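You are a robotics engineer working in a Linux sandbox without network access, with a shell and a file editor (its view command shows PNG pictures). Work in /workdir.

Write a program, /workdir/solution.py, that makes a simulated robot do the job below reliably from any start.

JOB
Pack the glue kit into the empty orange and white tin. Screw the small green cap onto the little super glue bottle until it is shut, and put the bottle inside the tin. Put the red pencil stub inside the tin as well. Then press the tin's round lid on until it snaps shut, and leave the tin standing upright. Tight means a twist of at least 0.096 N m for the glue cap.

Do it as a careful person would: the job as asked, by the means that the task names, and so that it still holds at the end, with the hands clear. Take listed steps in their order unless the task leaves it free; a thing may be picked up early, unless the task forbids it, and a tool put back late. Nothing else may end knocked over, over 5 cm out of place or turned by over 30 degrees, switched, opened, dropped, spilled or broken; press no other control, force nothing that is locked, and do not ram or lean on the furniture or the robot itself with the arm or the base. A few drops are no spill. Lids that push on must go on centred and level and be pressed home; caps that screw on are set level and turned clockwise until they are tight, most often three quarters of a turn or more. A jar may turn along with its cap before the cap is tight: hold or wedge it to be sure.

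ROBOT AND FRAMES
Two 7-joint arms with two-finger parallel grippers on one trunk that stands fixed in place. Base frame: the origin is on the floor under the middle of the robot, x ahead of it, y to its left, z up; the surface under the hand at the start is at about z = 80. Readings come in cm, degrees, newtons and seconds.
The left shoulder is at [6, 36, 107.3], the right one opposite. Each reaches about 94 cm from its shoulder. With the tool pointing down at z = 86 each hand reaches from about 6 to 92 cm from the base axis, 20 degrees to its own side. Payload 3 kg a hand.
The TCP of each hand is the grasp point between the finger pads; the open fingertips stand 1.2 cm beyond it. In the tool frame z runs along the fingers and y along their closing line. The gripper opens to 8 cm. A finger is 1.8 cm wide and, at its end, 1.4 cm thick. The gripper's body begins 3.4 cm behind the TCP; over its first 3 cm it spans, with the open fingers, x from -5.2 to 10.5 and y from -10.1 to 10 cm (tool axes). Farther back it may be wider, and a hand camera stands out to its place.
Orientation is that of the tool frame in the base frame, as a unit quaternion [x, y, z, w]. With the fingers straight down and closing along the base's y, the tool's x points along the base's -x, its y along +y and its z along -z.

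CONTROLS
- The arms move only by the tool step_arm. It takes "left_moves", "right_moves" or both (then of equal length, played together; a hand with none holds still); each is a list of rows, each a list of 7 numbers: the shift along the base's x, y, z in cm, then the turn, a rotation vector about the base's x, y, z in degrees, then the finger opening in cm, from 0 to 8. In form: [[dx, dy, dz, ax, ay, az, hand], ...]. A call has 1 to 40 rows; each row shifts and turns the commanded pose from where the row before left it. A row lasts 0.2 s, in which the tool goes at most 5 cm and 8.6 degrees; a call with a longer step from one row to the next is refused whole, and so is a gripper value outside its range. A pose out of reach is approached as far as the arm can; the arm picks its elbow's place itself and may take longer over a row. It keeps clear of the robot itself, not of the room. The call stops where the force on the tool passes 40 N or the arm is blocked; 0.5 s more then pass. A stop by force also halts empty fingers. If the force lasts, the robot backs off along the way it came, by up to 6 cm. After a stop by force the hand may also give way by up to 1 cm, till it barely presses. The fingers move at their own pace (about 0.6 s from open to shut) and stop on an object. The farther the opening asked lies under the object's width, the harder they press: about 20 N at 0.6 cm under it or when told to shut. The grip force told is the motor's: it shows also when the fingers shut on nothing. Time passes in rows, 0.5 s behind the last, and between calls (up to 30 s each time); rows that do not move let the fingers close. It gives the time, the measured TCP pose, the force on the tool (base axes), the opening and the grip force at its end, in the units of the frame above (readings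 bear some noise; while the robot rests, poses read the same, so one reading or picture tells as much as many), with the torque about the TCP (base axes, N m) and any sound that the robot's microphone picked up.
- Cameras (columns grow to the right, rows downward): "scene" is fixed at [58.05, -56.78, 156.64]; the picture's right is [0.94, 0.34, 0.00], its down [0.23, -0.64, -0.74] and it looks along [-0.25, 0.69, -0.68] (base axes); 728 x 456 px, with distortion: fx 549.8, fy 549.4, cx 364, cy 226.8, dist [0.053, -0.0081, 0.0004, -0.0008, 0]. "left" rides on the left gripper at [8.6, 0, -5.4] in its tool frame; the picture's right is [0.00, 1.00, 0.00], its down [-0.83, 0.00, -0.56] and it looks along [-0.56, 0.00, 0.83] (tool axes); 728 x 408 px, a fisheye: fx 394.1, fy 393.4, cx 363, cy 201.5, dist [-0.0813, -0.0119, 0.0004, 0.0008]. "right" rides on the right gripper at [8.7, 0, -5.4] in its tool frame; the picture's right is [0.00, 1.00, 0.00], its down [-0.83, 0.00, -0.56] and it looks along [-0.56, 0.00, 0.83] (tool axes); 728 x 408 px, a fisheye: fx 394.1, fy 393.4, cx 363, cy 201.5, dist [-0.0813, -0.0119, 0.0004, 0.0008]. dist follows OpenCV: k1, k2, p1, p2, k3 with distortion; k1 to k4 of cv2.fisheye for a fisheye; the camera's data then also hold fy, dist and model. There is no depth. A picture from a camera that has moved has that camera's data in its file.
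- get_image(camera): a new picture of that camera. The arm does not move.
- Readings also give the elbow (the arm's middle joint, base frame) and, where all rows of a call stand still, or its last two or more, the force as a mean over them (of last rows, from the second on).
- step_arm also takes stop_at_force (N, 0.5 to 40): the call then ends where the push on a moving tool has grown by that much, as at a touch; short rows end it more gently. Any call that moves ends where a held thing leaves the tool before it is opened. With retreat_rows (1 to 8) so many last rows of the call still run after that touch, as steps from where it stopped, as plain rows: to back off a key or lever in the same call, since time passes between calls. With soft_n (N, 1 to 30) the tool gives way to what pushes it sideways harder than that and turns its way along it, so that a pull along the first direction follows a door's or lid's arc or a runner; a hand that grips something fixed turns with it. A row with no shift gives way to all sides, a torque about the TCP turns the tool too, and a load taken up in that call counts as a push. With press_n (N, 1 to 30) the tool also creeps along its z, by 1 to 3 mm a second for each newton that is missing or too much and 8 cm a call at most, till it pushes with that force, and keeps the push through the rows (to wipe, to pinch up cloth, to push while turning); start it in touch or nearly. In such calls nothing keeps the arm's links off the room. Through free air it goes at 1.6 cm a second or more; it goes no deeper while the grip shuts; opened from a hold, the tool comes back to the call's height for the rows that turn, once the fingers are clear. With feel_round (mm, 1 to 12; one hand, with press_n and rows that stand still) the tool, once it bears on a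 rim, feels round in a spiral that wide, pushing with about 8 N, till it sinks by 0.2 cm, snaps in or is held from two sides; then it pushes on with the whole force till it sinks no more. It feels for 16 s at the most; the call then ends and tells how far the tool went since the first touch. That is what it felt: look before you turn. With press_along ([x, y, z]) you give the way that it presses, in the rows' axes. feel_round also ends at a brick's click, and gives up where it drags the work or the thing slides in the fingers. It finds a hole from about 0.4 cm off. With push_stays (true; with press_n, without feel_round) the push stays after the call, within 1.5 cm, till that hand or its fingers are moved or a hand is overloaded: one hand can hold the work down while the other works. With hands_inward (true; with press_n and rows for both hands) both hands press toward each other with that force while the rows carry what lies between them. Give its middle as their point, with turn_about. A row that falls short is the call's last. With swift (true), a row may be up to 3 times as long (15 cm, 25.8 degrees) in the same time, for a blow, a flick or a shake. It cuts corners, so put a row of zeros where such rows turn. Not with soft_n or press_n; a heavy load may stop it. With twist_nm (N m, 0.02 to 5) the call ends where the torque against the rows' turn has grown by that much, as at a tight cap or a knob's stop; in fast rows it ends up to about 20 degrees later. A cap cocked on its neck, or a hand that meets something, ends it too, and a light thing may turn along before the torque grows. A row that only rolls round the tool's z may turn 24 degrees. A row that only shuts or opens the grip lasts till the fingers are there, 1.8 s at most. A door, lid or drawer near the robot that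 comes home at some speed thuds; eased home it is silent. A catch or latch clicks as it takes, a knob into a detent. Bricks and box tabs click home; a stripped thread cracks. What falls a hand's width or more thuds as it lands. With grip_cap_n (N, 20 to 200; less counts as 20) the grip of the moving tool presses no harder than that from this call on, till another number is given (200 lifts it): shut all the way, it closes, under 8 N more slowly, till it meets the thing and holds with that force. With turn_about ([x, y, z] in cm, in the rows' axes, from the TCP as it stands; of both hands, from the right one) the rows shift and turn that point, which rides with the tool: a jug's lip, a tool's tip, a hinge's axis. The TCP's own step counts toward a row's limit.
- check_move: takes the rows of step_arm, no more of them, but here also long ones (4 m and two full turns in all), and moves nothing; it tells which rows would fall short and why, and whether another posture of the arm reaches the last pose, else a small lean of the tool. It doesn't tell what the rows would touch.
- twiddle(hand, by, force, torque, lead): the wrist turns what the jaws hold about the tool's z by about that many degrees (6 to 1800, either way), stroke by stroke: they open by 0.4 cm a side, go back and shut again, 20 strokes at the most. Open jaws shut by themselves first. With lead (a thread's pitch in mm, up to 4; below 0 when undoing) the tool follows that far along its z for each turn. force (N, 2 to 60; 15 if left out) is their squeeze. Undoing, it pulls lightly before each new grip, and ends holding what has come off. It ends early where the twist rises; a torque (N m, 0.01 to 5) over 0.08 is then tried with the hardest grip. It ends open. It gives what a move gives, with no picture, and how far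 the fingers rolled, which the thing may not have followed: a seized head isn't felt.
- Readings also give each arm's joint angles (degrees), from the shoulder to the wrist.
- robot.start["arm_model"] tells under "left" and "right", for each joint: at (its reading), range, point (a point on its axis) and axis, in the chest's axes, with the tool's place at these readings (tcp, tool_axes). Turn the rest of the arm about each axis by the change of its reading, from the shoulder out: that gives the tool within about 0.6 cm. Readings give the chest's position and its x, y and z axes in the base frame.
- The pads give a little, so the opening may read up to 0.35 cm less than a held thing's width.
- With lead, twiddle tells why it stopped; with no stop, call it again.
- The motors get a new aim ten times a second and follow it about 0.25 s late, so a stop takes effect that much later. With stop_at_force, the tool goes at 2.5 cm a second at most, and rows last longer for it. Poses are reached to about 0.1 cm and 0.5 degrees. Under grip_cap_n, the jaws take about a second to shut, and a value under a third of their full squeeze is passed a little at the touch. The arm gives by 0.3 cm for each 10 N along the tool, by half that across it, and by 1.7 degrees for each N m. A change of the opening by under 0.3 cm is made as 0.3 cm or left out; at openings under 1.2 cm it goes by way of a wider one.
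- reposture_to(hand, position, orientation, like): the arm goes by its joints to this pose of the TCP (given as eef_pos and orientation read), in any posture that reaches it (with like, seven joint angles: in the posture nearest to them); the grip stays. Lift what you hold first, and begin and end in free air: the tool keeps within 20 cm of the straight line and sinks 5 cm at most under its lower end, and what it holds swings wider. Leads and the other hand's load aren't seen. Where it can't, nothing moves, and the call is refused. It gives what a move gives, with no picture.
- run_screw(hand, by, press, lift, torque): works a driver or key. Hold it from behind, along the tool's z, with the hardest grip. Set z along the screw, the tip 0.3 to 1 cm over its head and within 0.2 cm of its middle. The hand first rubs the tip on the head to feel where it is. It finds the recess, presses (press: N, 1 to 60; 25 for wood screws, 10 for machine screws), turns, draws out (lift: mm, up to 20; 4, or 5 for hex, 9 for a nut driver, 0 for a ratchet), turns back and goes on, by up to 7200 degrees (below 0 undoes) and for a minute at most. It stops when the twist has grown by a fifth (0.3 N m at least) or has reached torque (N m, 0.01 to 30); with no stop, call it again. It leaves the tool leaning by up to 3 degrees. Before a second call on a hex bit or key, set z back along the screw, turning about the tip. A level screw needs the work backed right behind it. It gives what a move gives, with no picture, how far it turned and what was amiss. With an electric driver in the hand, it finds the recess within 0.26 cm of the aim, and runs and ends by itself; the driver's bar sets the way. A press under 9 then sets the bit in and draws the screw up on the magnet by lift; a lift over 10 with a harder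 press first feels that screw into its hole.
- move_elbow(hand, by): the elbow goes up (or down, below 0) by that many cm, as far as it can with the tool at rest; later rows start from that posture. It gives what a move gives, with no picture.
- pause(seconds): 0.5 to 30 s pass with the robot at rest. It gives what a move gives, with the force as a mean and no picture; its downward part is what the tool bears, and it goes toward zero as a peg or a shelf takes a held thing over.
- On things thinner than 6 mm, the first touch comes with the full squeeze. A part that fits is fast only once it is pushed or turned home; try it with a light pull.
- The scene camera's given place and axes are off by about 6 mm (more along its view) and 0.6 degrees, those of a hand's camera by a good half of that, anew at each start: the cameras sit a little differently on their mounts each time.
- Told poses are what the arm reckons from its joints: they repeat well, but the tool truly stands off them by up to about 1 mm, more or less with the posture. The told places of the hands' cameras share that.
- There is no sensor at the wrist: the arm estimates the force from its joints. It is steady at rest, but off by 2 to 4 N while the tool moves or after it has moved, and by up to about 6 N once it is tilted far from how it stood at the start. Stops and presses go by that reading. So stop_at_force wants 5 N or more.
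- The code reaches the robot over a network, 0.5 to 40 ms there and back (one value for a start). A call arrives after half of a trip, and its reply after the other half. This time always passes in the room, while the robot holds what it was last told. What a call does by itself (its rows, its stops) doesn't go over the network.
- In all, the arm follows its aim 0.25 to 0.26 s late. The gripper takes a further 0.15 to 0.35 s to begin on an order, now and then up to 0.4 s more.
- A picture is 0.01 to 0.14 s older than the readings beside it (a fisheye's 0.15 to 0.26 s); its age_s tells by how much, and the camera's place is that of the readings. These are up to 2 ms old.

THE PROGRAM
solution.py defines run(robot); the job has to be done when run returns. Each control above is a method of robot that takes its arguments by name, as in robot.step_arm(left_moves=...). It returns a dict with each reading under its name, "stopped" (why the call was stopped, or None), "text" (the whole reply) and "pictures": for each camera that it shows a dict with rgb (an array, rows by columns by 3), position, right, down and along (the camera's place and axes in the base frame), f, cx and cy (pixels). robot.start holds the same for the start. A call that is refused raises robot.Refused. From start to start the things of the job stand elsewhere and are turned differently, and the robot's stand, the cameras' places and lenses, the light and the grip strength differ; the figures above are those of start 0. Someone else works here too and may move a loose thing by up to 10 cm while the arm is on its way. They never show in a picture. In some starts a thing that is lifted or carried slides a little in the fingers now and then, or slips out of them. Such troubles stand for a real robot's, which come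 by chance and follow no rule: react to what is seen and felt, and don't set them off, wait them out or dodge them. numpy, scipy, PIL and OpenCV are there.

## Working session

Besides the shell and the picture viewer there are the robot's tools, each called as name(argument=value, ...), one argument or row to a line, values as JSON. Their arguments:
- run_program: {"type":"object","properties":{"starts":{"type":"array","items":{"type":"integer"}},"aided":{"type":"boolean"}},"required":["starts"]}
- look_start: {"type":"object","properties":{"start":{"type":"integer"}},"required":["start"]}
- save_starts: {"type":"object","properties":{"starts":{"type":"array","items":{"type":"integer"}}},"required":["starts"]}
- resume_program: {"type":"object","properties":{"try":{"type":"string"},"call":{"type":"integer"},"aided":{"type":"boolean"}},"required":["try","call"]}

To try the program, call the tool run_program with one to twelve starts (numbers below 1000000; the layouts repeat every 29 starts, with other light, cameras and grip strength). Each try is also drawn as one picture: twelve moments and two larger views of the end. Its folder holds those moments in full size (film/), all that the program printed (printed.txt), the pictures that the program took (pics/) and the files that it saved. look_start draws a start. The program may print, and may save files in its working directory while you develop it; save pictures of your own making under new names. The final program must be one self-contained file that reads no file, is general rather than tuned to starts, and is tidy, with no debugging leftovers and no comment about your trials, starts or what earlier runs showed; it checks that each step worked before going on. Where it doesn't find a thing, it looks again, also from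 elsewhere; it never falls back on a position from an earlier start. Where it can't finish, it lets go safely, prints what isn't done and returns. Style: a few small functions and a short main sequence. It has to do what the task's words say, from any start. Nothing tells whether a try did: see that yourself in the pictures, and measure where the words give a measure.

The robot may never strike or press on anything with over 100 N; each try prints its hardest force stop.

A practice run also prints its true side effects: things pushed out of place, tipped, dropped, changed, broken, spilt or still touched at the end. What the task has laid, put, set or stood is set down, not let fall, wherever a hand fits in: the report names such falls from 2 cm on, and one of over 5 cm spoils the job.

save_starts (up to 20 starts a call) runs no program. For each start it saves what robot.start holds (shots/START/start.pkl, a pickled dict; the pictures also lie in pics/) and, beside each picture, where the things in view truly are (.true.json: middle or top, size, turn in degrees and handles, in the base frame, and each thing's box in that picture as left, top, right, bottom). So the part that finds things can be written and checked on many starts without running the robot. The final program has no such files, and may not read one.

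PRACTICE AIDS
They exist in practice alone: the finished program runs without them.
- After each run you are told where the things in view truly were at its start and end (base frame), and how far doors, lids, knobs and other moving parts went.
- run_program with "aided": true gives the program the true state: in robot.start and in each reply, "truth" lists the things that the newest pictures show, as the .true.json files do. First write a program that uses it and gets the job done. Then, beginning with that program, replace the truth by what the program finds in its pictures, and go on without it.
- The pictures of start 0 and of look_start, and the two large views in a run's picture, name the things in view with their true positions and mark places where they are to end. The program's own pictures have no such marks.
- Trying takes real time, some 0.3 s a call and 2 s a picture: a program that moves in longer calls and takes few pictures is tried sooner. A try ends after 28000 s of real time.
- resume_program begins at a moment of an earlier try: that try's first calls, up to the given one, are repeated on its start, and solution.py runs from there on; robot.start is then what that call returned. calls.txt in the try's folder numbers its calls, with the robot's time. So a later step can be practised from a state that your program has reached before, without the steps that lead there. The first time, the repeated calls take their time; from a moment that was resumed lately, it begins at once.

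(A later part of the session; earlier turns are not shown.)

```bash
cd /workdir && ls && cat dev/lg.sh && dev/lg.sh 039 165 | head -250
```

```text
dev
lay.py
log.txt
pics
runs
shots
solution.py
src
start0
#!/bin/bash
# condensed logs
cd /workdir; for d in runs/$1_start*; do echo "== $d"; grep -v -E "^[0-9]+ +(held|lined|hanging|take |calib|survey|touch|lid over|true|STOP.*changed by as much|in_tin . True|tight True|end)" $d/log.txt | sed -e 's/, \[0.0, 0.0, 1.0\]\] | //' -e 's/stopped: the twist.*//' | cut -c1-${2:-170}; done
== runs/039_start100
80 tin moved [47.2, 12.8, 80.0] [47.16, 12.3, 80.0] err [0.06, -0.5, 0.0]
411 lid offset [-0.12, 0.1, 0.0]
421 shut [0.0, 0.0] 91.80 0
== runs/039_start101
83 tin moved [59.2, 8.0, 80.0] [59.07, 8.18, 80.0] err [-0.23, 0.08, 0.0]
408 lid offset [-0.11, 0.13, 0.0]
422 shut [0.0, 0.0] 91.80 0
== runs/039_start119
76 TROUBLE the tin is not where it was
76    at pack_glue>make_room>move_tin>aim>sight [70.05, 19.67, 97.72] 4.00 [39.94, -48.01, 114.02] 7.99  18 call 51
136 tin moved [68.8, 6.8, 80.0] [69.1, 6.54, 80.0] err [0.2, -0.26, 0.0]
364 in_tin 1 False
364 TROUBLE the pencil is not seen in the tin
364    at pack_pencil [40.13, 47.9, 113.95] 7.99 [65.97, 10.53, 97.95] 7.99  57 call 263
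515 lid offset [-0.14, 0.08, 0.0]
525 TROUBLE a place is out of reach
525    at shut_tin>press_lid>move>move_all [68.89, 6.95, 93.3] 0.00 [39.96, -47.9, 113.97] 7.99 heard: snap 85 call 366
525      joints [-115.5, -46.4, 128.4, 89.8, 40.0, 63.0, 2.7] [15.0, -41.5, -27.6, 142.1, -18.1, 76.4, -2.2] 1.0]] | heard: snap
574 lid offset [-0.08, 0.09, 0.0]
587 TROUBLE the lid does not snap shut
587    at shut_tin>press_lid [68.89, 7.02, 96.85] 0.00 [40.22, -47.92, 113.93] 7.99  95 call 402
636 lid offset [-0.1, 0.08, 0.0]
648 TROUBLE a place is out of reach
648    at shut_tin>press_lid>move>move_all [68.93, 6.87, 93.29] 0.00 [39.87, -47.98, 114.0] 7.99  107 call 441
648      joints [-110.9, -52.1, 120.2, 88.7, 47.8, 67.1, -0.2] [5.1, -38.9, -20.0, 142.5, -12.5, 74.8, -7.9] 1.0]]
702 lid offset [-0.11, 0.07, 0.0]
714 TROUBLE a place is out of reach
714    at shut_tin>press_lid>move>move_all [69.14, 6.92, 93.28] 0.00 [39.91, -47.93, 113.99] 7.99  119 call 481
714      joints [-110.7, -52.9, 119.4, 88.3, 48.8, 67.6, -0.9] [-2.0, -37.3, -14.3, 142.4, -8.9, 74.2, -10.9] 1.0]]
768 lid offset [-0.08, 0.08, 0.0]
780 TROUBLE a place is out of reach
780    at shut_tin>press_lid>move>move_all [69.26, 6.9, 93.28] 0.00 [40.01, -47.95, 114.0] 7.99  131 call 521
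780      joints [-110.8, -53.6, 118.9, 87.8, 49.6, 68.3, -1.2] [-9.3, -36.0, -8.2, 142.2, -5.1, 74.0, -14.3] .0001, 1.0]]
== runs/039_start41
79 tin moved [58.0, -0.4, 80.0] [58.04, -0.43, 80.0] err [-0.06, -0.13, 0.0]
400 lid offset [-0.11, -0.04, 0.0]
411 TROUBLE a place is out of reach
411    at shut_tin>press_lid>move>move_all [39.92, 47.94, 114.0] 7.97 [58.07, -0.26, 93.28] 0.00 heard: snap 63 call 291
411      joints [-134.1, 59.0, 133.7, 139.4, -38.4, 89.8, 17.8] [15.2, 24.6, 20.9, 108.2, -11.3, 48.6, 41.6] .0001, 1.0]] | heard: snap
457 lid offset [-0.08, -0.05, 0.0]
469 TROUBLE a place is out of reach
469    at shut_tin>press_lid>move>move_all [39.98, 47.88, 114.01] 7.97 [58.09, -0.17, 93.33] 0.00  73 call 326
469      joints [-136.1, 57.2, 134.5, 139.6, -36.9, 88.2, 16.3] [20.0, 24.1, 15.6, 108.0, -8.3, 48.5, 39.6] .0001, 1.0]]
521 lid offset [-0.07, -0.05, 0.0]
531 TROUBLE a place is out of reach
531    at shut_tin>press_lid>move>move_all [39.96, 47.94, 114.05] 7.97 [58.29, -0.11, 93.3] 0.00  85 call 366
531      joints [-140.5, 53.9, 136.5, 140.0, -33.8, 85.7, 13.2] [24.7, 23.8, 10.5, 107.8, -5.4, 48.1, 37.7] .0001, 1.0]]
583 lid offset [-0.07, -0.04, 0.0]
594 TROUBLE a place is out of reach
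594    at shut_tin>press_lid>move>move_all [40.03, 47.87, 114.06] 7.97 [58.36, -0.13, 93.31] 0.00  97 call 406
594      joints [-139.8, 54.2, 136.3, 140.0, -34.4, 86.0, 14.0] [29.2, 23.7, 5.6, 107.5, -3.0, 48.4, 36.1] .0001, 1.0]]
648 lid offset [-0.07, 0.04, 0.0]
659 TROUBLE a place is out of reach
659    at shut_tin>press_lid>move>move_all [39.91, 47.96, 114.02] 7.97 [58.53, -0.07, 93.31] 0.00  109 call 446
659      joints [-140.6, 54.3, 136.6, 140.3, -33.9, 85.5, 13.3] [33.1, 23.8, 1.3, 107.3, -0.7, 48.2, 34.5] .0001, 1.0]]
== runs/039_start93
293 in_tin 1 False
293 TROUBLE the pencil is not seen in the tin
293    at pack_pencil [39.94, 48.0, 113.93] 7.97 [34.3, 5.45, 97.91] 8.00  43 call 218
341 in_tin 1 False
445 lid offset [-0.07, -0.03, 0.0]
457 shut [0.0, 0.0] 91.80 0
== runs/039_start94
82 tin moved [38.8, 0.8, 80.0] [39.0, 0.79, 80.0] err [0.2, 0.09, 0.0]
398 lid offset [-0.29, 0.07, 0.0]
420 lid offset [-0.04, -0.06, 0.0]
432 shut [0.1, 0.0] 91.90 0
== runs/039_start95
85 tin moved [55.6, -4.0, 80.0] [55.35, -3.56, 80.0] err [-0.25, 0.54, 0.0]
122 TROUBLE a move ended early: stopped in row 3 (left hand): the held thing left the tool; the commanded pose is now the measured one
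122    at pack_glue>start_cap>aim>travel>move>move_all>play [55.56, 22.91, 96.97] 0.00 [40.04, -47.87, 113.92] 8.01 heard: thud 24 call 88
170 standing 0.9135983 lying 0.46818426 [58.27, 19.91, 80.8] 0
209 TROUBLE the cap stood on its head
209    at pack_glue>take_cap [60.39, 33.98, 90.97] 3.96 [40.01, -47.94, 114.0] 8.01  37 call 153
264 standing 0.36842552 lying 0.9599517 [60.77, 33.87, 80.8] 90
272 lying 0.93389195 [60.75, 33.8, 80.8] -90.00 False
305 lying 0.7176941 [68.25, 19.55, 80.8] -100.00 True
325 TROUBLE the cap had fallen over
325    at pack_glue>take_cap>check_standing [68.17, 18.96, 91.01] 3.96 [40.03, -47.98, 113.96] 8.01  52 call 217
379 standing 0.921226 lying 0.46592322 [68.15, 18.61, 80.8] 170
604 tin moved [58.0, 6.8, 80.0] [57.91, 6.68, 80.0] err [0.01, -0.02, 0.0]
743 lid offset [-0.12, 0.1, 0.0]
755 shut [0.0, 0.0] 91.80 0
== runs/039_start96
82 tin moved [47.2, 8.0, 80.0] [47.14, 8.02, 80.0] err [-0.06, -0.08, 0.0]
415 lid offset [-0.09, 0.09, 0.0]
427 shut [0.0, -0.1] 91.90 0
```

```bash
cd /workdir && cat src/a_head.py src/b_arms.py src/c_view.py
```

```text
"""Packs the glue kit: caps the glue, stows it and the pencil in the tin, and shuts the tin.

Units are cm, degrees, newtons. A hand's pose is (place, yaw, tilt): at yaw 0 its camera looks
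along +x, and a positive tilt swings the fingers that way.
"""
import cv2
import numpy as np
from scipy.optimize import least_squares
from scipy.spatial.transform import Rotation

TABLE = 80.0
FINGER = 1.2            # the fingertips stand this far beyond the TCP
TRAVEL = 97.0           # an empty hand at this height clears everything on the bench
TIN_TOP, TIN_R = TABLE + 11.7, 5.3
LID_REST = TIN_TOP + 0.22   # height of the lid's underside when it lies on the tin
CAP_H = 2.8
CAP_SHUT = 5.35         # height of the shut cap's lower edge over the bottle's foot
WIDTHS = {"cap": 1.57, "bottle": 2.43, "pencil": 0.65, "tin": 0.38}     # as the jaws read them
RADII = {"cap": 0.8, "fitted cap": 1.3, "bottle": 1.3, "pencil": 2.5, "tin": TIN_R, "lid": 5.3, "laid lid": TIN_R}
TIGHT = 0.096           # N m
HANDS = ("left", "right")
SIDE = {"left": 1, "right": -1}
OTHER = {"left": "right", "right": "left"}
UP, UPRIGHT = np.array([0.0, 0.0, 1.0]), Rotation.identity()
FLIP = Rotation.from_euler("y", 180, degrees=True)      # from a tool's frame to that of a thing hanging in it
GREEN, RED, GREY, LIGHT = range(4)      # a picture's tones, each 0 on the bench's wood
OUTLINE = 120           # points along an outline
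CELL, GRID_SIZE = 0.4, (170, 290)       # the spots of the bench that are searched
GRID = np.c_[np.indices(GRID_SIZE).reshape(2, -1).T * CELL + [22, -58], np.full(np.prod(GRID_SIZE), TABLE)]


class Trouble(Exception):
    """A step did not work out and has to be begun again."""


def at(xy, z):
    return np.array([xy[0], xy[1], z], float)


def heading(yaw):
    return np.array([np.cos(np.radians(yaw)), np.sin(np.radians(yaw)), 0.0])


def bearing(v):
    return float(np.degrees(np.arctan2(v[1], v[0])))


def near_turn(angle, to):
    """The angle, plus whole turns, that lies nearest to `to`."""
    return to + (angle - to + 180) % 360 - 180


def in_line(angle, to):
    """The angle, plus half turns, that lies nearest to `to`."""
    return to + (angle - to + 90) % 180 - 90


def dist(a, b):
    return float(np.hypot(a[0] - b[0], a[1] - b[1]))


def attitude(yaw, tilt=0.0):
    return Rotation.from_euler("ZY", [yaw, 180 - tilt], degrees=True)


# ---------------------------------------------------------------- the arms

class Arms:
    """The robot's controls, in terms of poses to go to."""

    def __init__(self, robot):
        self.robot = robot
        self.state = robot.start
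        self.opening = {hand: 8.0 for hand in HANDS}
        self.load = {hand: None for hand in HANDS}
        self.handled = set()
        self.shoulder = {hand: np.array(robot.start["arm_model"][hand]["point"][0][:2]) for hand in HANDS}
        self.sounds = ""

    def call(self, control, **args):
        try:
            reply = getattr(self.robot, control)(**args)
        except self.robot.Refused as why:
            raise Trouble(f"the robot refused {control}: {why}")
        self.state = {**self.state, **reply}
        self.sounds += " ".join(line for line in reply["text"].splitlines() if line.startswith("heard"))
        return reply

    def place(self, hand):
        return np.array(self.state[hand + "_eef_pos"])

    def rotation(self, hand):
        return Rotation.from_quat(self.state[hand + "_orientation"])

    def width(self, hand):
        return self.state[hand + "_grip_width"]

    def outward(self, hand, xy):
        return bearing(np.subtract(xy[:2], self.shoulder[hand]))

    def angles(self, hand):
        """The hand's yaw, counted on through whole turns as its last joint does, and its tilt."""
        _, side, along = self.rotation(hand).as_matrix().T
        yaw = bearing(side) - 90
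        tilt = np.degrees(np.arctan2(along @ heading(yaw), -along[2]))
        by_joint = self.outward(hand, self.place(hand)) + SIDE[hand] * self.state[hand + "_joint angles"][6]
        return near_turn(yaw, by_joint), float(tilt)

    def wrist_yaws(self, hand, xy, yaws):
        """Those of the yaws that the wrist can take at this place, the easiest first."""
        middle = self.outward(hand, xy) - SIDE[hand] * 45
        yaws = sorted((near_turn(yaw, middle) for yaw in yaws), key=lambda yaw: abs(yaw - middle))
        return [yaw for yaw in yaws if abs(yaw - middle) <= 145]

    def spare_reach(self, hand, xy):
        return min(dist(xy, self.shoulder[hand]) - 29, 78 - dist(xy, self.shoulder[hand]))

    def rows(self, hand, place, yaw, tilt, count):
        yaw0, tilt0 = self.angles(hand)
        shift, last, rows = (place - self.place(hand)) / count, self.rotation(hand), []
        askew = (attitude(yaw0, tilt0).inv() * last).as_rotvec()
        for share in np.arange(1, count + 1) / count:
            now = attitude(yaw0 + share * (yaw - yaw0), tilt0 + share * (tilt - tilt0))
            now = now * Rotation.from_rotvec(askew * (1 - share))
            rows.append([*shift, *(now * last.inv()).as_rotvec(degrees=True), self.opening[hand]])
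            last = now
        return rows

    def play(self, rows, **options):
        """Runs rows for one or both hands; tells whether a stop that was asked for ended them."""
        for first in range(0, len(next(iter(rows.values()))), 40):
            moves = {hand + "_moves": np.round(part[first:first + 40], 4).tolist() for hand, part in rows.items()}
            stopped = self.call("step_arm", **moves, **options)["stopped"]
            if stopped and "stop_at_force" not in options:
                raise Trouble(f"a move ended early: {stopped}")
            if stopped:
                return True
        return False

    def move_all(self, goals, speed=4.5, slack=1.5, **options):
        """Takes each hand in a straight line to its (place, yaw, tilt); None keeps a value."""
        count, full = 1, {}
        for hand, goal in goals.items():
            now = (self.place(hand), *self.angles(hand))
            full[hand] = place, yaw, tilt = [old if new is None else new for old, new in zip(now, goal)]
            askew = np.degrees((attitude(*now[1:]).inv() * self.rotation(hand)).magnitude())
            way, turn = np.linalg.norm(place - now[0]), np.hypot(yaw - now[1], tilt - now[2]) + askew
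            count = max(count, int(np.ceil(way / speed)), int(np.ceil(turn / 7.8)))
        stopped = self.play({hand: self.rows(hand, *goal, count) for hand, goal in full.items()}, **options)
        if not stopped and any(np.linalg.norm(self.place(hand) - goal[0]) > slack for hand, goal in full.items()):
            raise Trouble("a place is out of reach")
        return stopped

    def move(self, hand, place=None, yaw=None, tilt=None, speed=4.5, **options):
        return self.move_all({hand: (place, yaw, tilt)}, speed, **options)

    def shift(self, shifts, speed):
        """Moves hands on from where they were last sent, so that a squeeze between them stays."""
        count = int(np.ceil(max(np.linalg.norm(way) for way in shifts.values()) / speed + 1e-6))
        self.play({hand: [[*way / count, 0, 0, 0, self.opening[hand]]] * count for hand, way in shifts.items()})

    def settle(self, hand, place, yaw):
        """Goes a short way with the hand upright, and corrects till it stands exactly over the place."""
        self.move(hand, place, yaw, 0.0, speed=0.8)
        for _ in range(10):
            if dist(self.place(hand), place) < 0.025:
                return
            self.shift({hand: 0.6 * (place - self.place(hand))}, 1.0)

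    def rise(self, hand, z, speed=4.5):
        if self.place(hand)[2] < z - 0.3:
            self.move(hand, at(self.place(hand), z), speed=speed, slack=5)

    def travel(self, hand, place, yaw, tilt=0.0, over=TRAVEL):
        """Up, across at a safe height, and down."""
        self.rise(hand, over)
        self.move(hand, at(place, max(place[2], over)), yaw, tilt)
        if place[2] < over:
            self.move(hand, place, yaw, tilt)

    def sink(self, hand, place, yaw=None):
        """Goes down through what should be free air."""
        if self.move(hand, place, yaw, speed=0.5, stop_at_force=10):
            raise Trouble("something is in the hand's way")

    def touch(self, hand, lowest, speed=0.07):
        """Sinks till the hand or its load meets something; tells whether it did."""
        return self.move(hand, at(self.place(hand), lowest), speed=speed, stop_at_force=5)

    def grip(self, hand, opening, **options):
        self.opening[hand], self.load[hand] = opening, None
        self.play({hand: [[0, 0, 0, 0, 0, 0, opening]]}, **options)

    def take(self, hand, name, force=200):
        self.grip(hand, 0, grip_cap_n=force)
        self.load[hand] = name
        self.handled.add(name)
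        self.check_hold(hand)

    def holds(self, hand):
        return self.load[hand] is not None and abs(self.width(hand) - WIDTHS[self.load[hand]]) < 0.25

    def check_hold(self, hand):
        if not self.holds(hand):
            raise Trouble(f"the {self.load[hand]} is not in the fingers")

    def roll(self, hand, angle, rate=20.0, **options):
        """Turns the hand about its own axis, clockwise as seen from the wrist."""
        count = int(np.ceil(abs(angle) / rate))
        turn = self.rotation(hand).apply(UP) * angle / count
        self.play({hand: [[0, 0, 0, *turn, self.opening[hand]]] * count}, **options)

    def park(self, hand):
        spot = np.array([40.0, SIDE[hand] * 48, 114.0])
        if np.linalg.norm(self.place(hand) - spot) > 1:
            self.rise(hand, TRAVEL + 5)
            self.move(hand, spot, 0.0, 0.0)


# ---------------------------------------------------------------- pictures and outlines

def sample(image, pixels):
    """The image's values at these pixels; NaN outside it."""
    flat = np.nan_to_num(pixels, nan=-9).reshape(-1, 2).astype(np.float32)
    rows = np.pad(flat, ((0, -len(flat) % 500), (0, 0))).reshape(-1, 500, 2)
    values = cv2.remap(image, rows, None, cv2.INTER_LINEAR, borderValue=(np.nan,) * 4)
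    return values.reshape((-1,) + image.shape[2:])[:len(flat)].reshape(pixels.shape[:-1] + image.shape[2:])


class View:
    """A hand camera's picture, without the fingers. `mount` is the shift and turn that put its told pose right."""

    def __init__(self, picture, mount, fingers):
        self.picture, self.mount = picture, mount
        self.axes = np.array([picture["right"], picture["down"], picture["along"]])
        self.rgb = picture["rgb"].astype(np.float32)
        red, green, blue = np.log(cv2.GaussianBlur(self.rgb, (0, 0), 0.8) + 8).transpose(2, 0, 1)
        warmth, hue, light = red - blue, red + blue - 2 * green, (red + green + blue) / 3
        wood = warmth > 0.5 * np.percentile(warmth, 90)
        hue -= np.median(hue[wood])
        grey = np.clip(1 - warmth / np.median(warmth[wood]), -1, 1)
        self.tones = np.dstack([np.minimum(-1.5 * hue, grey + 0.3), 1.2 * hue, grey, light - np.median(light[wood])])
        rows, columns = np.indices(grey.shape)
        hidden = np.uint8(np.hypot(columns - picture["cx"], rows - picture["cy"]) > 0.95 * picture["f"])
        for finger in fingers:
            cv2.fillPoly(hidden, [np.int32(self.outline(finger)[1])], 1)
        self.rgb[hidden > 0] = self.tones[hidden > 0] = np.nan

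    def mask(self, tone, low, high):
        """0 where the tone is at `low`, 1 where it is at `high`."""
        return np.clip((self.tones[..., tone] - low) / (high - low), 0, 1)

    def pose(self, mount=None):
        mount = self.mount if mount is None else mount
        return (self.picture["position"] + mount[:3] @ self.axes,
                Rotation.from_rotvec(mount[3:], degrees=True).as_matrix() @ self.axes)

    def project(self, points, mount=None):
        position, axes = self.pose(mount)
        seen, lens = (points - position) @ axes.T, self.picture
        off_axis = np.hypot(seen[..., 0], seen[..., 1]) + 1e-9
        angle = np.minimum(np.arctan2(off_axis, seen[..., 2]), 1.5)
        bent = angle * np.polyval([*lens["dist"][::-1], 1], angle ** 2) / off_axis
        return seen[..., :2] * bent[..., None] * [lens["f"], lens["fy"]] + [lens["cx"], lens["cy"]]

    def read(self, points):
        """The four tones seen toward these points."""
        return np.moveaxis(sample(self.tones, self.project(points)), -1, 0)

    def outline(self, solid, count=OUTLINE):
        """Points along a convex solid's outline, their pixels, and the outward normals there."""
        position, axes = self.pose()
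        rays = (solid - position) / np.linalg.norm(solid - position, axis=1)[:, None]
        ahead = rays.mean(0)
        across = np.cross(axes[1], ahead)
        flat = np.c_[rays @ across, rays @ np.cross(ahead, across)] / (rays @ ahead)[:, None]
        loop = cv2.convexHull(flat.astype(np.float32) * 1000, returnPoints=False).ravel()
        loop = np.r_[loop, loop[0]]
        way = np.r_[0, np.cumsum(np.linalg.norm(np.diff(rays[loop], axis=0), axis=1))]
        steps = np.linspace(0, way[-1], count, endpoint=False)
        points = np.stack([np.interp(steps, way, solid[loop, k]) for k in range(3)], 1)
        pixels = self.project(points)
        normals = (np.roll(pixels, -1, 0) - np.roll(pixels, 1, 0))[:, ::-1] * [1, -1]
        return points, pixels, normals / (np.linalg.norm(normals, axis=1)[:, None] + 1e-9)

    def contrast(self, solid, mask, shifts):
        """For each shift of the solid, how much more of the mask lies just inside its outline than outside."""
        points, _, normals = self.outline(solid, 48)
        pixels = self.project(points + shifts[:, None])
        return np.nan_to_num(sample(mask, pixels - 2.5 * normals) - sample(mask, pixels + 2.5 * normals)).mean(1)

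    def edges(self, solid, reach):
        """Outline points, their normals, and the pixels of the sharpest edge within reach of each."""
        points, pixels, normals = self.outline(solid)
        offsets = np.arange(-reach - 1.5, reach + 1.6, 0.5)
        lines = pixels[:, None] + offsets[:, None] * normals[:, None]
        along = normals[:, None, ::-1] * [-1, 1]
        colours = sum(sample(self.rgb, lines + k * along) for k in (-1, 0, 1)) / 3
        steps = np.linalg.norm(colours[:, 4:] - colours[:, :-4], axis=2)
        steps = np.where(np.isnan(steps).any(1)[:, None], 0, steps)
        best = np.argmax(steps[:, 1:-1], 1) + 1
        before, peak, after = (steps[np.arange(len(best)), best + k] for k in (-1, 0, 1))
        found = (peak > 14) & (peak >= before) & (peak >= after)
        shift = offsets[best + 2] + 0.25 * (after - before) / (2 * peak - before - after + 1e-6)
        return points[found], normals[found], (pixels + shift[:, None] * normals)[found]

    def misses(self, edges, points, mount=None):
        """How far the points lie off the edges found for them, in pixels."""
        _, normals, pixels = edges
        return ((self.project(points, mount) - pixels) * normals).sum(1)


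def search(views, shape, place, spans, frame=UPRIGHT):
    """The place, within these spans along the frame's axes, where the shape stands out most, and its contrast."""
    masks = [(view, frame.apply(solid), view.mask(*tone)) for view in views for solid, tone in shape]
    for share, count in ((1, 31), (0.1, 9)):
        steps = np.meshgrid(*[np.linspace(-span, span, count if span else 1) * share for span in spans])
        shifts = frame.apply(np.stack(steps, -1).reshape(-1, 3))
        scores = np.mean([view.contrast(solid + place, mask, shifts) for view, solid, mask in masks], 0)
        place = place + shifts[np.argmax(scores)]
    return place, scores.max()


def fit(views, shape, place, freedom=(1, 1, 0, 0, 0), frame=UPRIGHT):
    """Fits a shape's outlines to the edges in the views, from a close guess; gives its place and frame.

    `freedom` is how far it may be expected to lie off along the frame's axes, and to lean about the first two.
    """
    def moved(change):
        change = change * freedom
        return place + frame.apply(change[:3]), frame * Rotation.from_rotvec([*change[3:], 0], degrees=True)

    def residuals(change):
        origin, turn = moved(change)
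        return np.concatenate([*(view.misses(edges, turn.apply(own) + origin) for view, edges, own in seen), 3 * change])

    change = np.zeros(5)
    for reach in (3.5, 2.0):
        origin, turn = moved(change)
        seen = [(view, view.edges(turn.apply(solid) + origin, reach)) for view in views for solid, _ in shape]
        seen = [(view, edges, turn.inv().apply(edges[0] - origin)) for view, edges in seen if len(edges[0])]
        change = least_squares(residuals, change, loss="cauchy", f_scale=0.6).x
    return moved(change)


def fit_mount(views, shape, places):
    """The camera mount with which the views agree on one place of a thing, that place, and the worst miss."""
    def misses(x):
        return [view.misses(edges, edges[0] - place + [*x[6:], TABLE], x[:6]) for view, edges, place in seen]

    def residuals(x):
        return np.concatenate([*misses(x), np.tile(x[:6] * [0.55, 0.55, 0.55, 0.8, 0.8, 0.8], 40)])

    seen = [(view, view.edges(shape[0][0] + place, 3.0), place) for view, place in zip(views, places)]
    x = np.r_[views[0].mount, np.mean(places, 0)[:2]]
    for loss in ("soft_l1", "cauchy"):
        x = least_squares(residuals, x, loss=loss, f_scale=0.6).x
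    return x[:6], at(x[6:], TABLE), max(np.median(abs(miss)) if len(miss) else np.inf for miss in misses(x))
```

```bash
cd /workdir && cat src/d_things.py src/e_bench.py
```

```text
# ---------------------------------------------------------------- what the things look like

def turned(*profile):
    """The corners of a solid of revolution, from its (radius, height) pairs."""
    return np.vstack([arc(radius, height, 72) for radius, height in profile])


def arc(radius, height, count, half=180, middle=0):
    angles = np.radians(middle + half * ((np.arange(count) + 0.5) * 2 / count - 1))
    return np.c_[radius * np.cos(angles), radius * np.sin(angles), np.full(count, height)]


# A shape is a list of solids, each with the tone that sets it off from what lies round it.
CAP = [(turned((0.81, 0), (0.81, 2.71), (0.77, 2.75)), (GREEN, 0, 0.75))]
BOTTLE = [(turned((1.27, 1.22), (1.27, 3.75)), (LIGHT, 0, -0.8)),
          (turned((1.27, 3.75), (1.27, 4.49), (1.15, 4.75), (0.6, 5.3), (0.55, 5.8)), (LIGHT, -0.8, 0)),
          (turned((1.27, 4.49), (1.15, 4.75), (0.6, 5.3), (0.55, 5.8)), (GREY, 0, 0.5))]
TIN_WALL = [(turned((5.27, 0.1), (5.27, 11.6)), (GREY, 0, 0.6))]
TIN = [(turned((4.62, 11.31)), (LIGHT, 0, -1.0)), (turned((5.25, 11.35), (5.25, 11.62)), (GREY, 0, 0.6)), *TIN_WALL]
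LID = [(turned((1.62, 0.05)), (GREY, 0.7, 0)), (turned((4.94, 0.15)), (GREY, 0, 0.6))]
CAPPED = [(CAP[0][0] + CAP_SHUT * UP, CAP[0][1]), BOTTLE[0]]
SHAPES = {"cap": (CAP, 0.4), "fitted cap": (CAP, 0.3), "bottle": (BOTTLE, 0.2),      # with the least contrast
          "tin": (TIN, 0.12), "lid": (LID, 0.2), "laid lid": (LID, 0.25)}


def finger_solids(width):
    """The two fingers, in the tool's frame."""
    profile = ((0, FINGER), (1.5, FINGER), (0, -1.5), (1, -3.4), (6.5, -3.4))
    return [np.array([[x, side * (width / 2 + y), z] for x in (-1, 1) for y, z in profile]) for side in (1, -1)]


def most(values, share):
    """The level that this share of the values reaches; NaN where too few of them are seen."""
    count = np.sum(~np.isnan(values), 0)
    level = np.take_along_axis(np.sort(values, 0), ((1 - share) * count).astype(int)[None], 0)[0]
    return np.where(count >= 0.6 * len(values), level, np.nan)


def probes(view, spots):
    """Gives a reader of the tones at points round each spot, whose x runs toward the camera."""
    toward = (view.pose()[0] - spots) * [1, 1, 0]
    toward /= np.linalg.norm(toward, axis=1)[:, None] + 1e-9
    axes = np.stack([toward, np.cross(UP, toward), np.broadcast_to(UP, spots.shape)])
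    return lambda *arcs: view.read(spots + np.tensordot(np.vstack(arcs), axes, 1))


# A sign rates, from about 0 to 1, how much each spot looks like the foot of a thing.
def tin_sign(read):
    inside, outside, foot = read(arc(4.0, 11.6, 16)), read(arc(5.9, 11.6, 16)), read(arc(6.4, 0, 6, 80))
    mouth = np.minimum(1.5 * most(outside[LIGHT] - inside[LIGHT], 0.7), 2 * most(inside[GREY], 0.75))
    return np.minimum(mouth, np.nan_to_num(2 + 3 * most(-abs(foot[GREY]), 0.45), nan=2))


def lid_sign(read):
    dot, metal, outside = read(arc(1.1, 0, 6)), read(arc(2.3, 0, 8), arc(4.3, 0, 12)), read(arc(5.9, 0, 12))
    rings = 2 * (most(metal[GREY], 0.85) + np.minimum(most(-dot[GREY], 0.8), most(-outside[GREY], 0.5)))
    return np.minimum(rings, 1.5 + 1.5 * most(metal[LIGHT], 0.5))


def cap_sign(read):
    return read(arc(0.4, 1.0, 3), arc(0.4, 1.8, 3))[GREEN].mean(0)


def pencil_sign(read):
    return np.minimum(read(arc(0.15, 0.4, 3))[RED].mean(0), 2 + 4 * most(-abs(read(arc(3.3, 0, 8))[GREY]), 0.45))


def bottle_sign(read):
    top, label = read(arc(0.8, 5.0, 6)), read(arc(1.27, 1.9, 4, 50), arc(1.27, 3.0, 4, 50))
    beside = read(arc(2.0, 4.5, 8, 130, 180), arc(2.1, 2.0, 2))
    bright = most(top[LIGHT], 0.75)
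    return np.min([0.5 + bright + most(-label[LIGHT], 0.6), 2 + 3 * bright,
                   3 * (most(top[GREY], 0.75) + most(-abs(beside[GREY]), 0.8))], 0)


SIGNS = {"tin": (tin_sign, TABLE), "lid": (lid_sign, TABLE), "laid lid": (lid_sign, LID_REST),
         "cap": (cap_sign, TABLE), "fitted cap": (cap_sign, TABLE + CAP_SHUT),
         "bottle": (bottle_sign, TABLE), "pencil": (pencil_sign, TABLE)}


def rate(view, name):
    """The sign of a thing over all the bench."""
    sign, z = SIGNS[name]
    return np.nan_to_num(sign(probes(view, GRID + [0, 0, z - TABLE]))).reshape(GRID_SIZE).astype(np.float32)


def best_spot(ratings):
    """The spot that the views favour, and how well they agree on it: 0 unless two of them are sure."""
    widened = np.sort([cv2.dilate(rating, np.ones((5, 5))) for rating in ratings], 0).clip(0, 1)
    support = widened.sum(0) * (widened[-2] > 0.6)
    peak = cv2.GaussianBlur(np.clip(ratings, 0, 1).sum(0), (0, 0), 1.0) * (support >= 0.9 * support.max())
    return GRID[np.argmax(peak)], peak.max() * (support.max() > 0)


def bare_wood(view):
    """Where this view sees nothing on the bench."""
    light = cv2.GaussianBlur(view.tones[..., LIGHT], (0, 0), 1.0)
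    slope = np.hypot(*np.gradient(light))
    plain = np.float32((slope < 0.025) & (abs(view.tones[..., GREY]) < 0.35))
    return sample(cv2.erode(plain, np.ones((5, 5))), view.project(GRID)).reshape(GRID_SIZE) > 0.5


def pencil_pose(view, guess):
    """The middle of the pencil's red part and the bearing of its axis, or None."""
    steps = np.arange(-4.5, 4.5, 0.08)
    spots = at(guess, TABLE + 0.4) + np.stack(np.meshgrid(steps, steps, [0]), -1).reshape(len(steps), -1, 3)
    count, blobs, stats, _ = cv2.connectedComponentsWithStats(np.uint8(view.read(spots)[RED] > 0.4))
    if count < 2:
        return None
    red = spots[blobs == 1 + np.argmax(stats[1:, cv2.CC_STAT_AREA])]
    spread, axes = np.linalg.eigh(np.cov(red[:, :2].T) + 1e-9) if len(red) > 100 else ([0, 0], None)
    return (at(red.mean(0), TABLE), bearing(axes[:, 1])) if 0.8 < np.sqrt(spread[1]) < 1.7 else None


def lying(yaw):
    """The frame of a thing that lies with its top toward this bearing."""
    return Rotation.from_euler("ZY", [yaw, 90], degrees=True)


def lying_pose(views, guess):
    """How well a cap that lies with its middle near the guess fits the views; its middle; the bearing of its axis."""
    shape = [(solid - CAP_H / 2 * UP, tone) for solid, tone in CAP]

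    def pose(yaw):
        places, contrasts = zip(*(search([view], shape, guess, (0, 2, 2), lying(yaw)) for view in views))
        return np.mean(contrasts), np.mean(places, 0), yaw

    return max(map(pose, range(0, 180, 10)), key=lambda pose: pose[0])


def label_behind(view, middle, top):
    """Whether the bottle's black label lies behind the lying cap, as seen along this bearing, rather than ahead of it."""
    label = np.array([along * heading(top) + aside * heading(top + 90)
                      for along in np.linspace(2.8, 5.2, 9) for aside in np.linspace(-0.7, 0.7, 7)])
    behind, ahead = (np.sum(view.read(middle + 1.1 * UP + side * label)[LIGHT] < -0.8) for side in (-1, 1))
    return behind > ahead


def hollow(view, middle, frame):
    """Whether the cap's end at this place is the open one, which is darker in its middle than at its rim."""
    rim, inside = (np.nanmedian(view.read(middle + frame.apply(arc(radius, 0, 16)))[LIGHT]) for radius in (0.7, 0.3))
    return rim - inside > 0.4


# ---------------------------------------------------------------- finding the things

STATIONS = ((53, 19, 121), (44, 33, 119), (40, 15, 113), (65, 16, 116), (58, 40, 114))
RIVALS = (("cap", "fitted cap"), ("lid", "laid lid"))


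class Places(dict):
    """The middle of each thing's foot."""

    def __missing__(self, name):
        raise Trouble(f"the {name} is not seen on the bench")


class Bench(Arms):
    """The arms with their cameras, and what they have found out."""

    def __init__(self, robot):
        super().__init__(robot)
        self.mounts = {hand: np.zeros(6) for hand in HANDS}
        self.where = Places()
        self.pencil_yaw = 0.0
        self.bare = None        # the spots of GRID on which nothing lies
        self.troubles = 0       # in the step at hand; each one makes the next survey more thorough
        self.capped = self.tight = self.pencil_stowed = False

    def look(self, hand):
        self.call("pause", seconds=0.5)     # a picture is older than its pose, so the hand has to be at rest
        picture = self.call("get_image", camera=hand)["pictures"][hand]
        fingers = [self.rotation(hand).apply(solid) + self.place(hand) for solid in finger_solids(self.width(hand))]
        return View(picture, self.mounts[hand], fingers)

    def survey(self, names, *enough):
        """Looks over the bench for these things, from more and more places till one of the sets `enough` is found."""
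        views, ratings = [], {name: [] for name in names}
        for hand in HANDS:
            self.rise(hand, TRAVEL + 5)
            self.opening[hand] = 8.0
        for x, y, z in STATIONS:
            self.move_all({hand: (np.array([x, SIDE[hand] * y, z], float), 0.0, -22.0) for hand in HANDS})
            views += [self.look(hand) for hand in HANDS]
            for name in names:
                ratings[name] += [rate(view, name) for view in views[-2:]]
            self.take_stock(views, ratings)
            if len(views) > 2 * (2 + self.troubles) and any(wanted <= self.where.keys() for wanted in enough):
                return

    def take_stock(self, views, ratings):
        found = {name: best_spot(ratings[name]) for name in ratings}
        for pair in RIVALS:
            if all(name in found for name in pair):
                del found[min(pair, key=lambda name: found[name][1])]
        self.where = Places({name: at(spot, SIGNS[name][1]) for name, (spot, support) in found.items() if support > 0})
        self.bare = np.any([bare_wood(view) for view in views], 0)
        if "pencil" in self.where:
            nearest = sorted(views, key=lambda view: dist(view.pose()[0], self.where["pencil"]))
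            poses = filter(None, (pencil_pose(view, self.where["pencil"]) for view in nearest))
            self.where["pencil"], self.pencil_yaw = next(poses, (self.where["pencil"], self.pencil_yaw))

    def room(self, but=None):
        """Gives a measure of how far places are from the bench's edge and from all things on it but one."""
        taken = np.uint8(~self.bare)
        if but:
            taken[np.hypot(*(GRID - self.where[but]).T[:2]).reshape(GRID_SIZE) < 7.5] = 0
        taken = cv2.morphologyEx(cv2.morphologyEx(taken, cv2.MORPH_CLOSE, np.ones((3, 3))), cv2.MORPH_OPEN, np.ones((5, 5)))
        front_edge = np.flatnonzero(self.bare[:GRID_SIZE[0] // 3].mean(1) < 0.4).max(initial=0)
        taken[:front_edge + 1] = 1
        for name in self.where.keys() - {but}:
            taken[np.hypot(*(GRID - self.where[name]).T[:2]).reshape(GRID_SIZE) < RADII[name]] = 1
        gaps = cv2.distanceTransform(1 - np.pad(taken, 1, constant_values=1), cv2.DIST_L2, 5)[1:-1, 1:-1] * CELL
        return lambda places: np.nan_to_num(sample(gaps, ((places - GRID[0]) / CELL)[..., 1::-1]))

    def sight(self, views, name, span):
        """Where these views show a thing, within the span of where it was."""
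        if name == "pencil":
            pose = pencil_pose(views[0], self.where[name])
            if pose:
                self.pencil_yaw = pose[1]
                return pose[0]
        else:
            shape, least = SHAPES[name]
            place, contrast = search(views, shape, self.where[name], (span, span, 0))
            if contrast > least:
                return fit(views, shape, place)[0]
        raise Trouble(f"the {name} is not where it was")

    def aim(self, hand, name, z, yaw, aside=0.0, span=2.5, within=0.25):
        """Brings the hand over a thing and follows it till a look finds it where it was expected."""
        for _ in range(4):
            expected = self.where[name]
            goal = at(expected + aside, z)
            if dist(self.place(hand), goal) > 3 or abs(self.angles(hand)[0] - yaw) > 20:
                self.travel(hand, at(goal, max(z, TRAVEL - 3)), yaw, over=max(z, TRAVEL))
            if self.place(hand)[2] > z + 0.5:
                self.move(hand, at(goal, self.place(hand)[2]), yaw, 0.0)
                self.sink(hand, goal, yaw)
            self.move(hand, goal, yaw, 0.0, speed=1.0)
            view = self.look(hand)
            self.where[name] = self.sight([view], name, span)
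            if dist(self.where[name], expected) < within:
                return view
        raise Trouble(f"the {name} does not stay in place")

    def look_round(self, hand, name):
        views = []
        for turn, aside in ((45, 5), (-45, -5), (-135, 0)):
            yaw = self.outward(hand, self.where[name]) + SIDE[hand] * turn
            self.travel(hand, at(self.where[name] + aside * heading(yaw + 90), TRAVEL - 2), yaw, over=TRAVEL - 2)
            views.append(self.look(hand))
        return views

    def calibrate(self, hand, name, views):
        """Puts the camera's mount right by views of one thing from several sides."""
        for _ in range(2):
            places = [self.sight([view], name, 3.0) for view in views]
            mount, place, miss = fit_mount(views, SHAPES[name][0], places)
            if miss > 1.0 or np.abs(mount).max() > 2.5:
                raise Trouble(f"the views of the {name} do not agree")
            self.mounts[hand][:], self.where[name] = mount, place

    def in_tin(self, hand, tone):
        """Looks straight down into the tin; tells whether something of this tone lies in it."""
        yaw = self.outward(hand, self.where["tin"]) - SIDE[hand] * 90
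        self.park(OTHER[hand])
        self.rise(hand, TRAVEL)
        self.opening[hand] = 8.0
        self.move(hand, at(self.where["tin"] + 4.75 * heading(yaw), TRAVEL + 1), yaw, -30.0)
        view = self.look(hand)
        self.where["tin"] = self.sight([view], "tin", 2.5)
        mouth = np.zeros(view.rgb.shape[:2], np.uint8)
        cv2.fillPoly(mouth, [np.int32(view.outline(arc(4.3, 11.3, 36) + self.where["tin"])[1])], 1)
        return np.sum(view.tones[mouth > 0, tone] > 0.4) > 40
```

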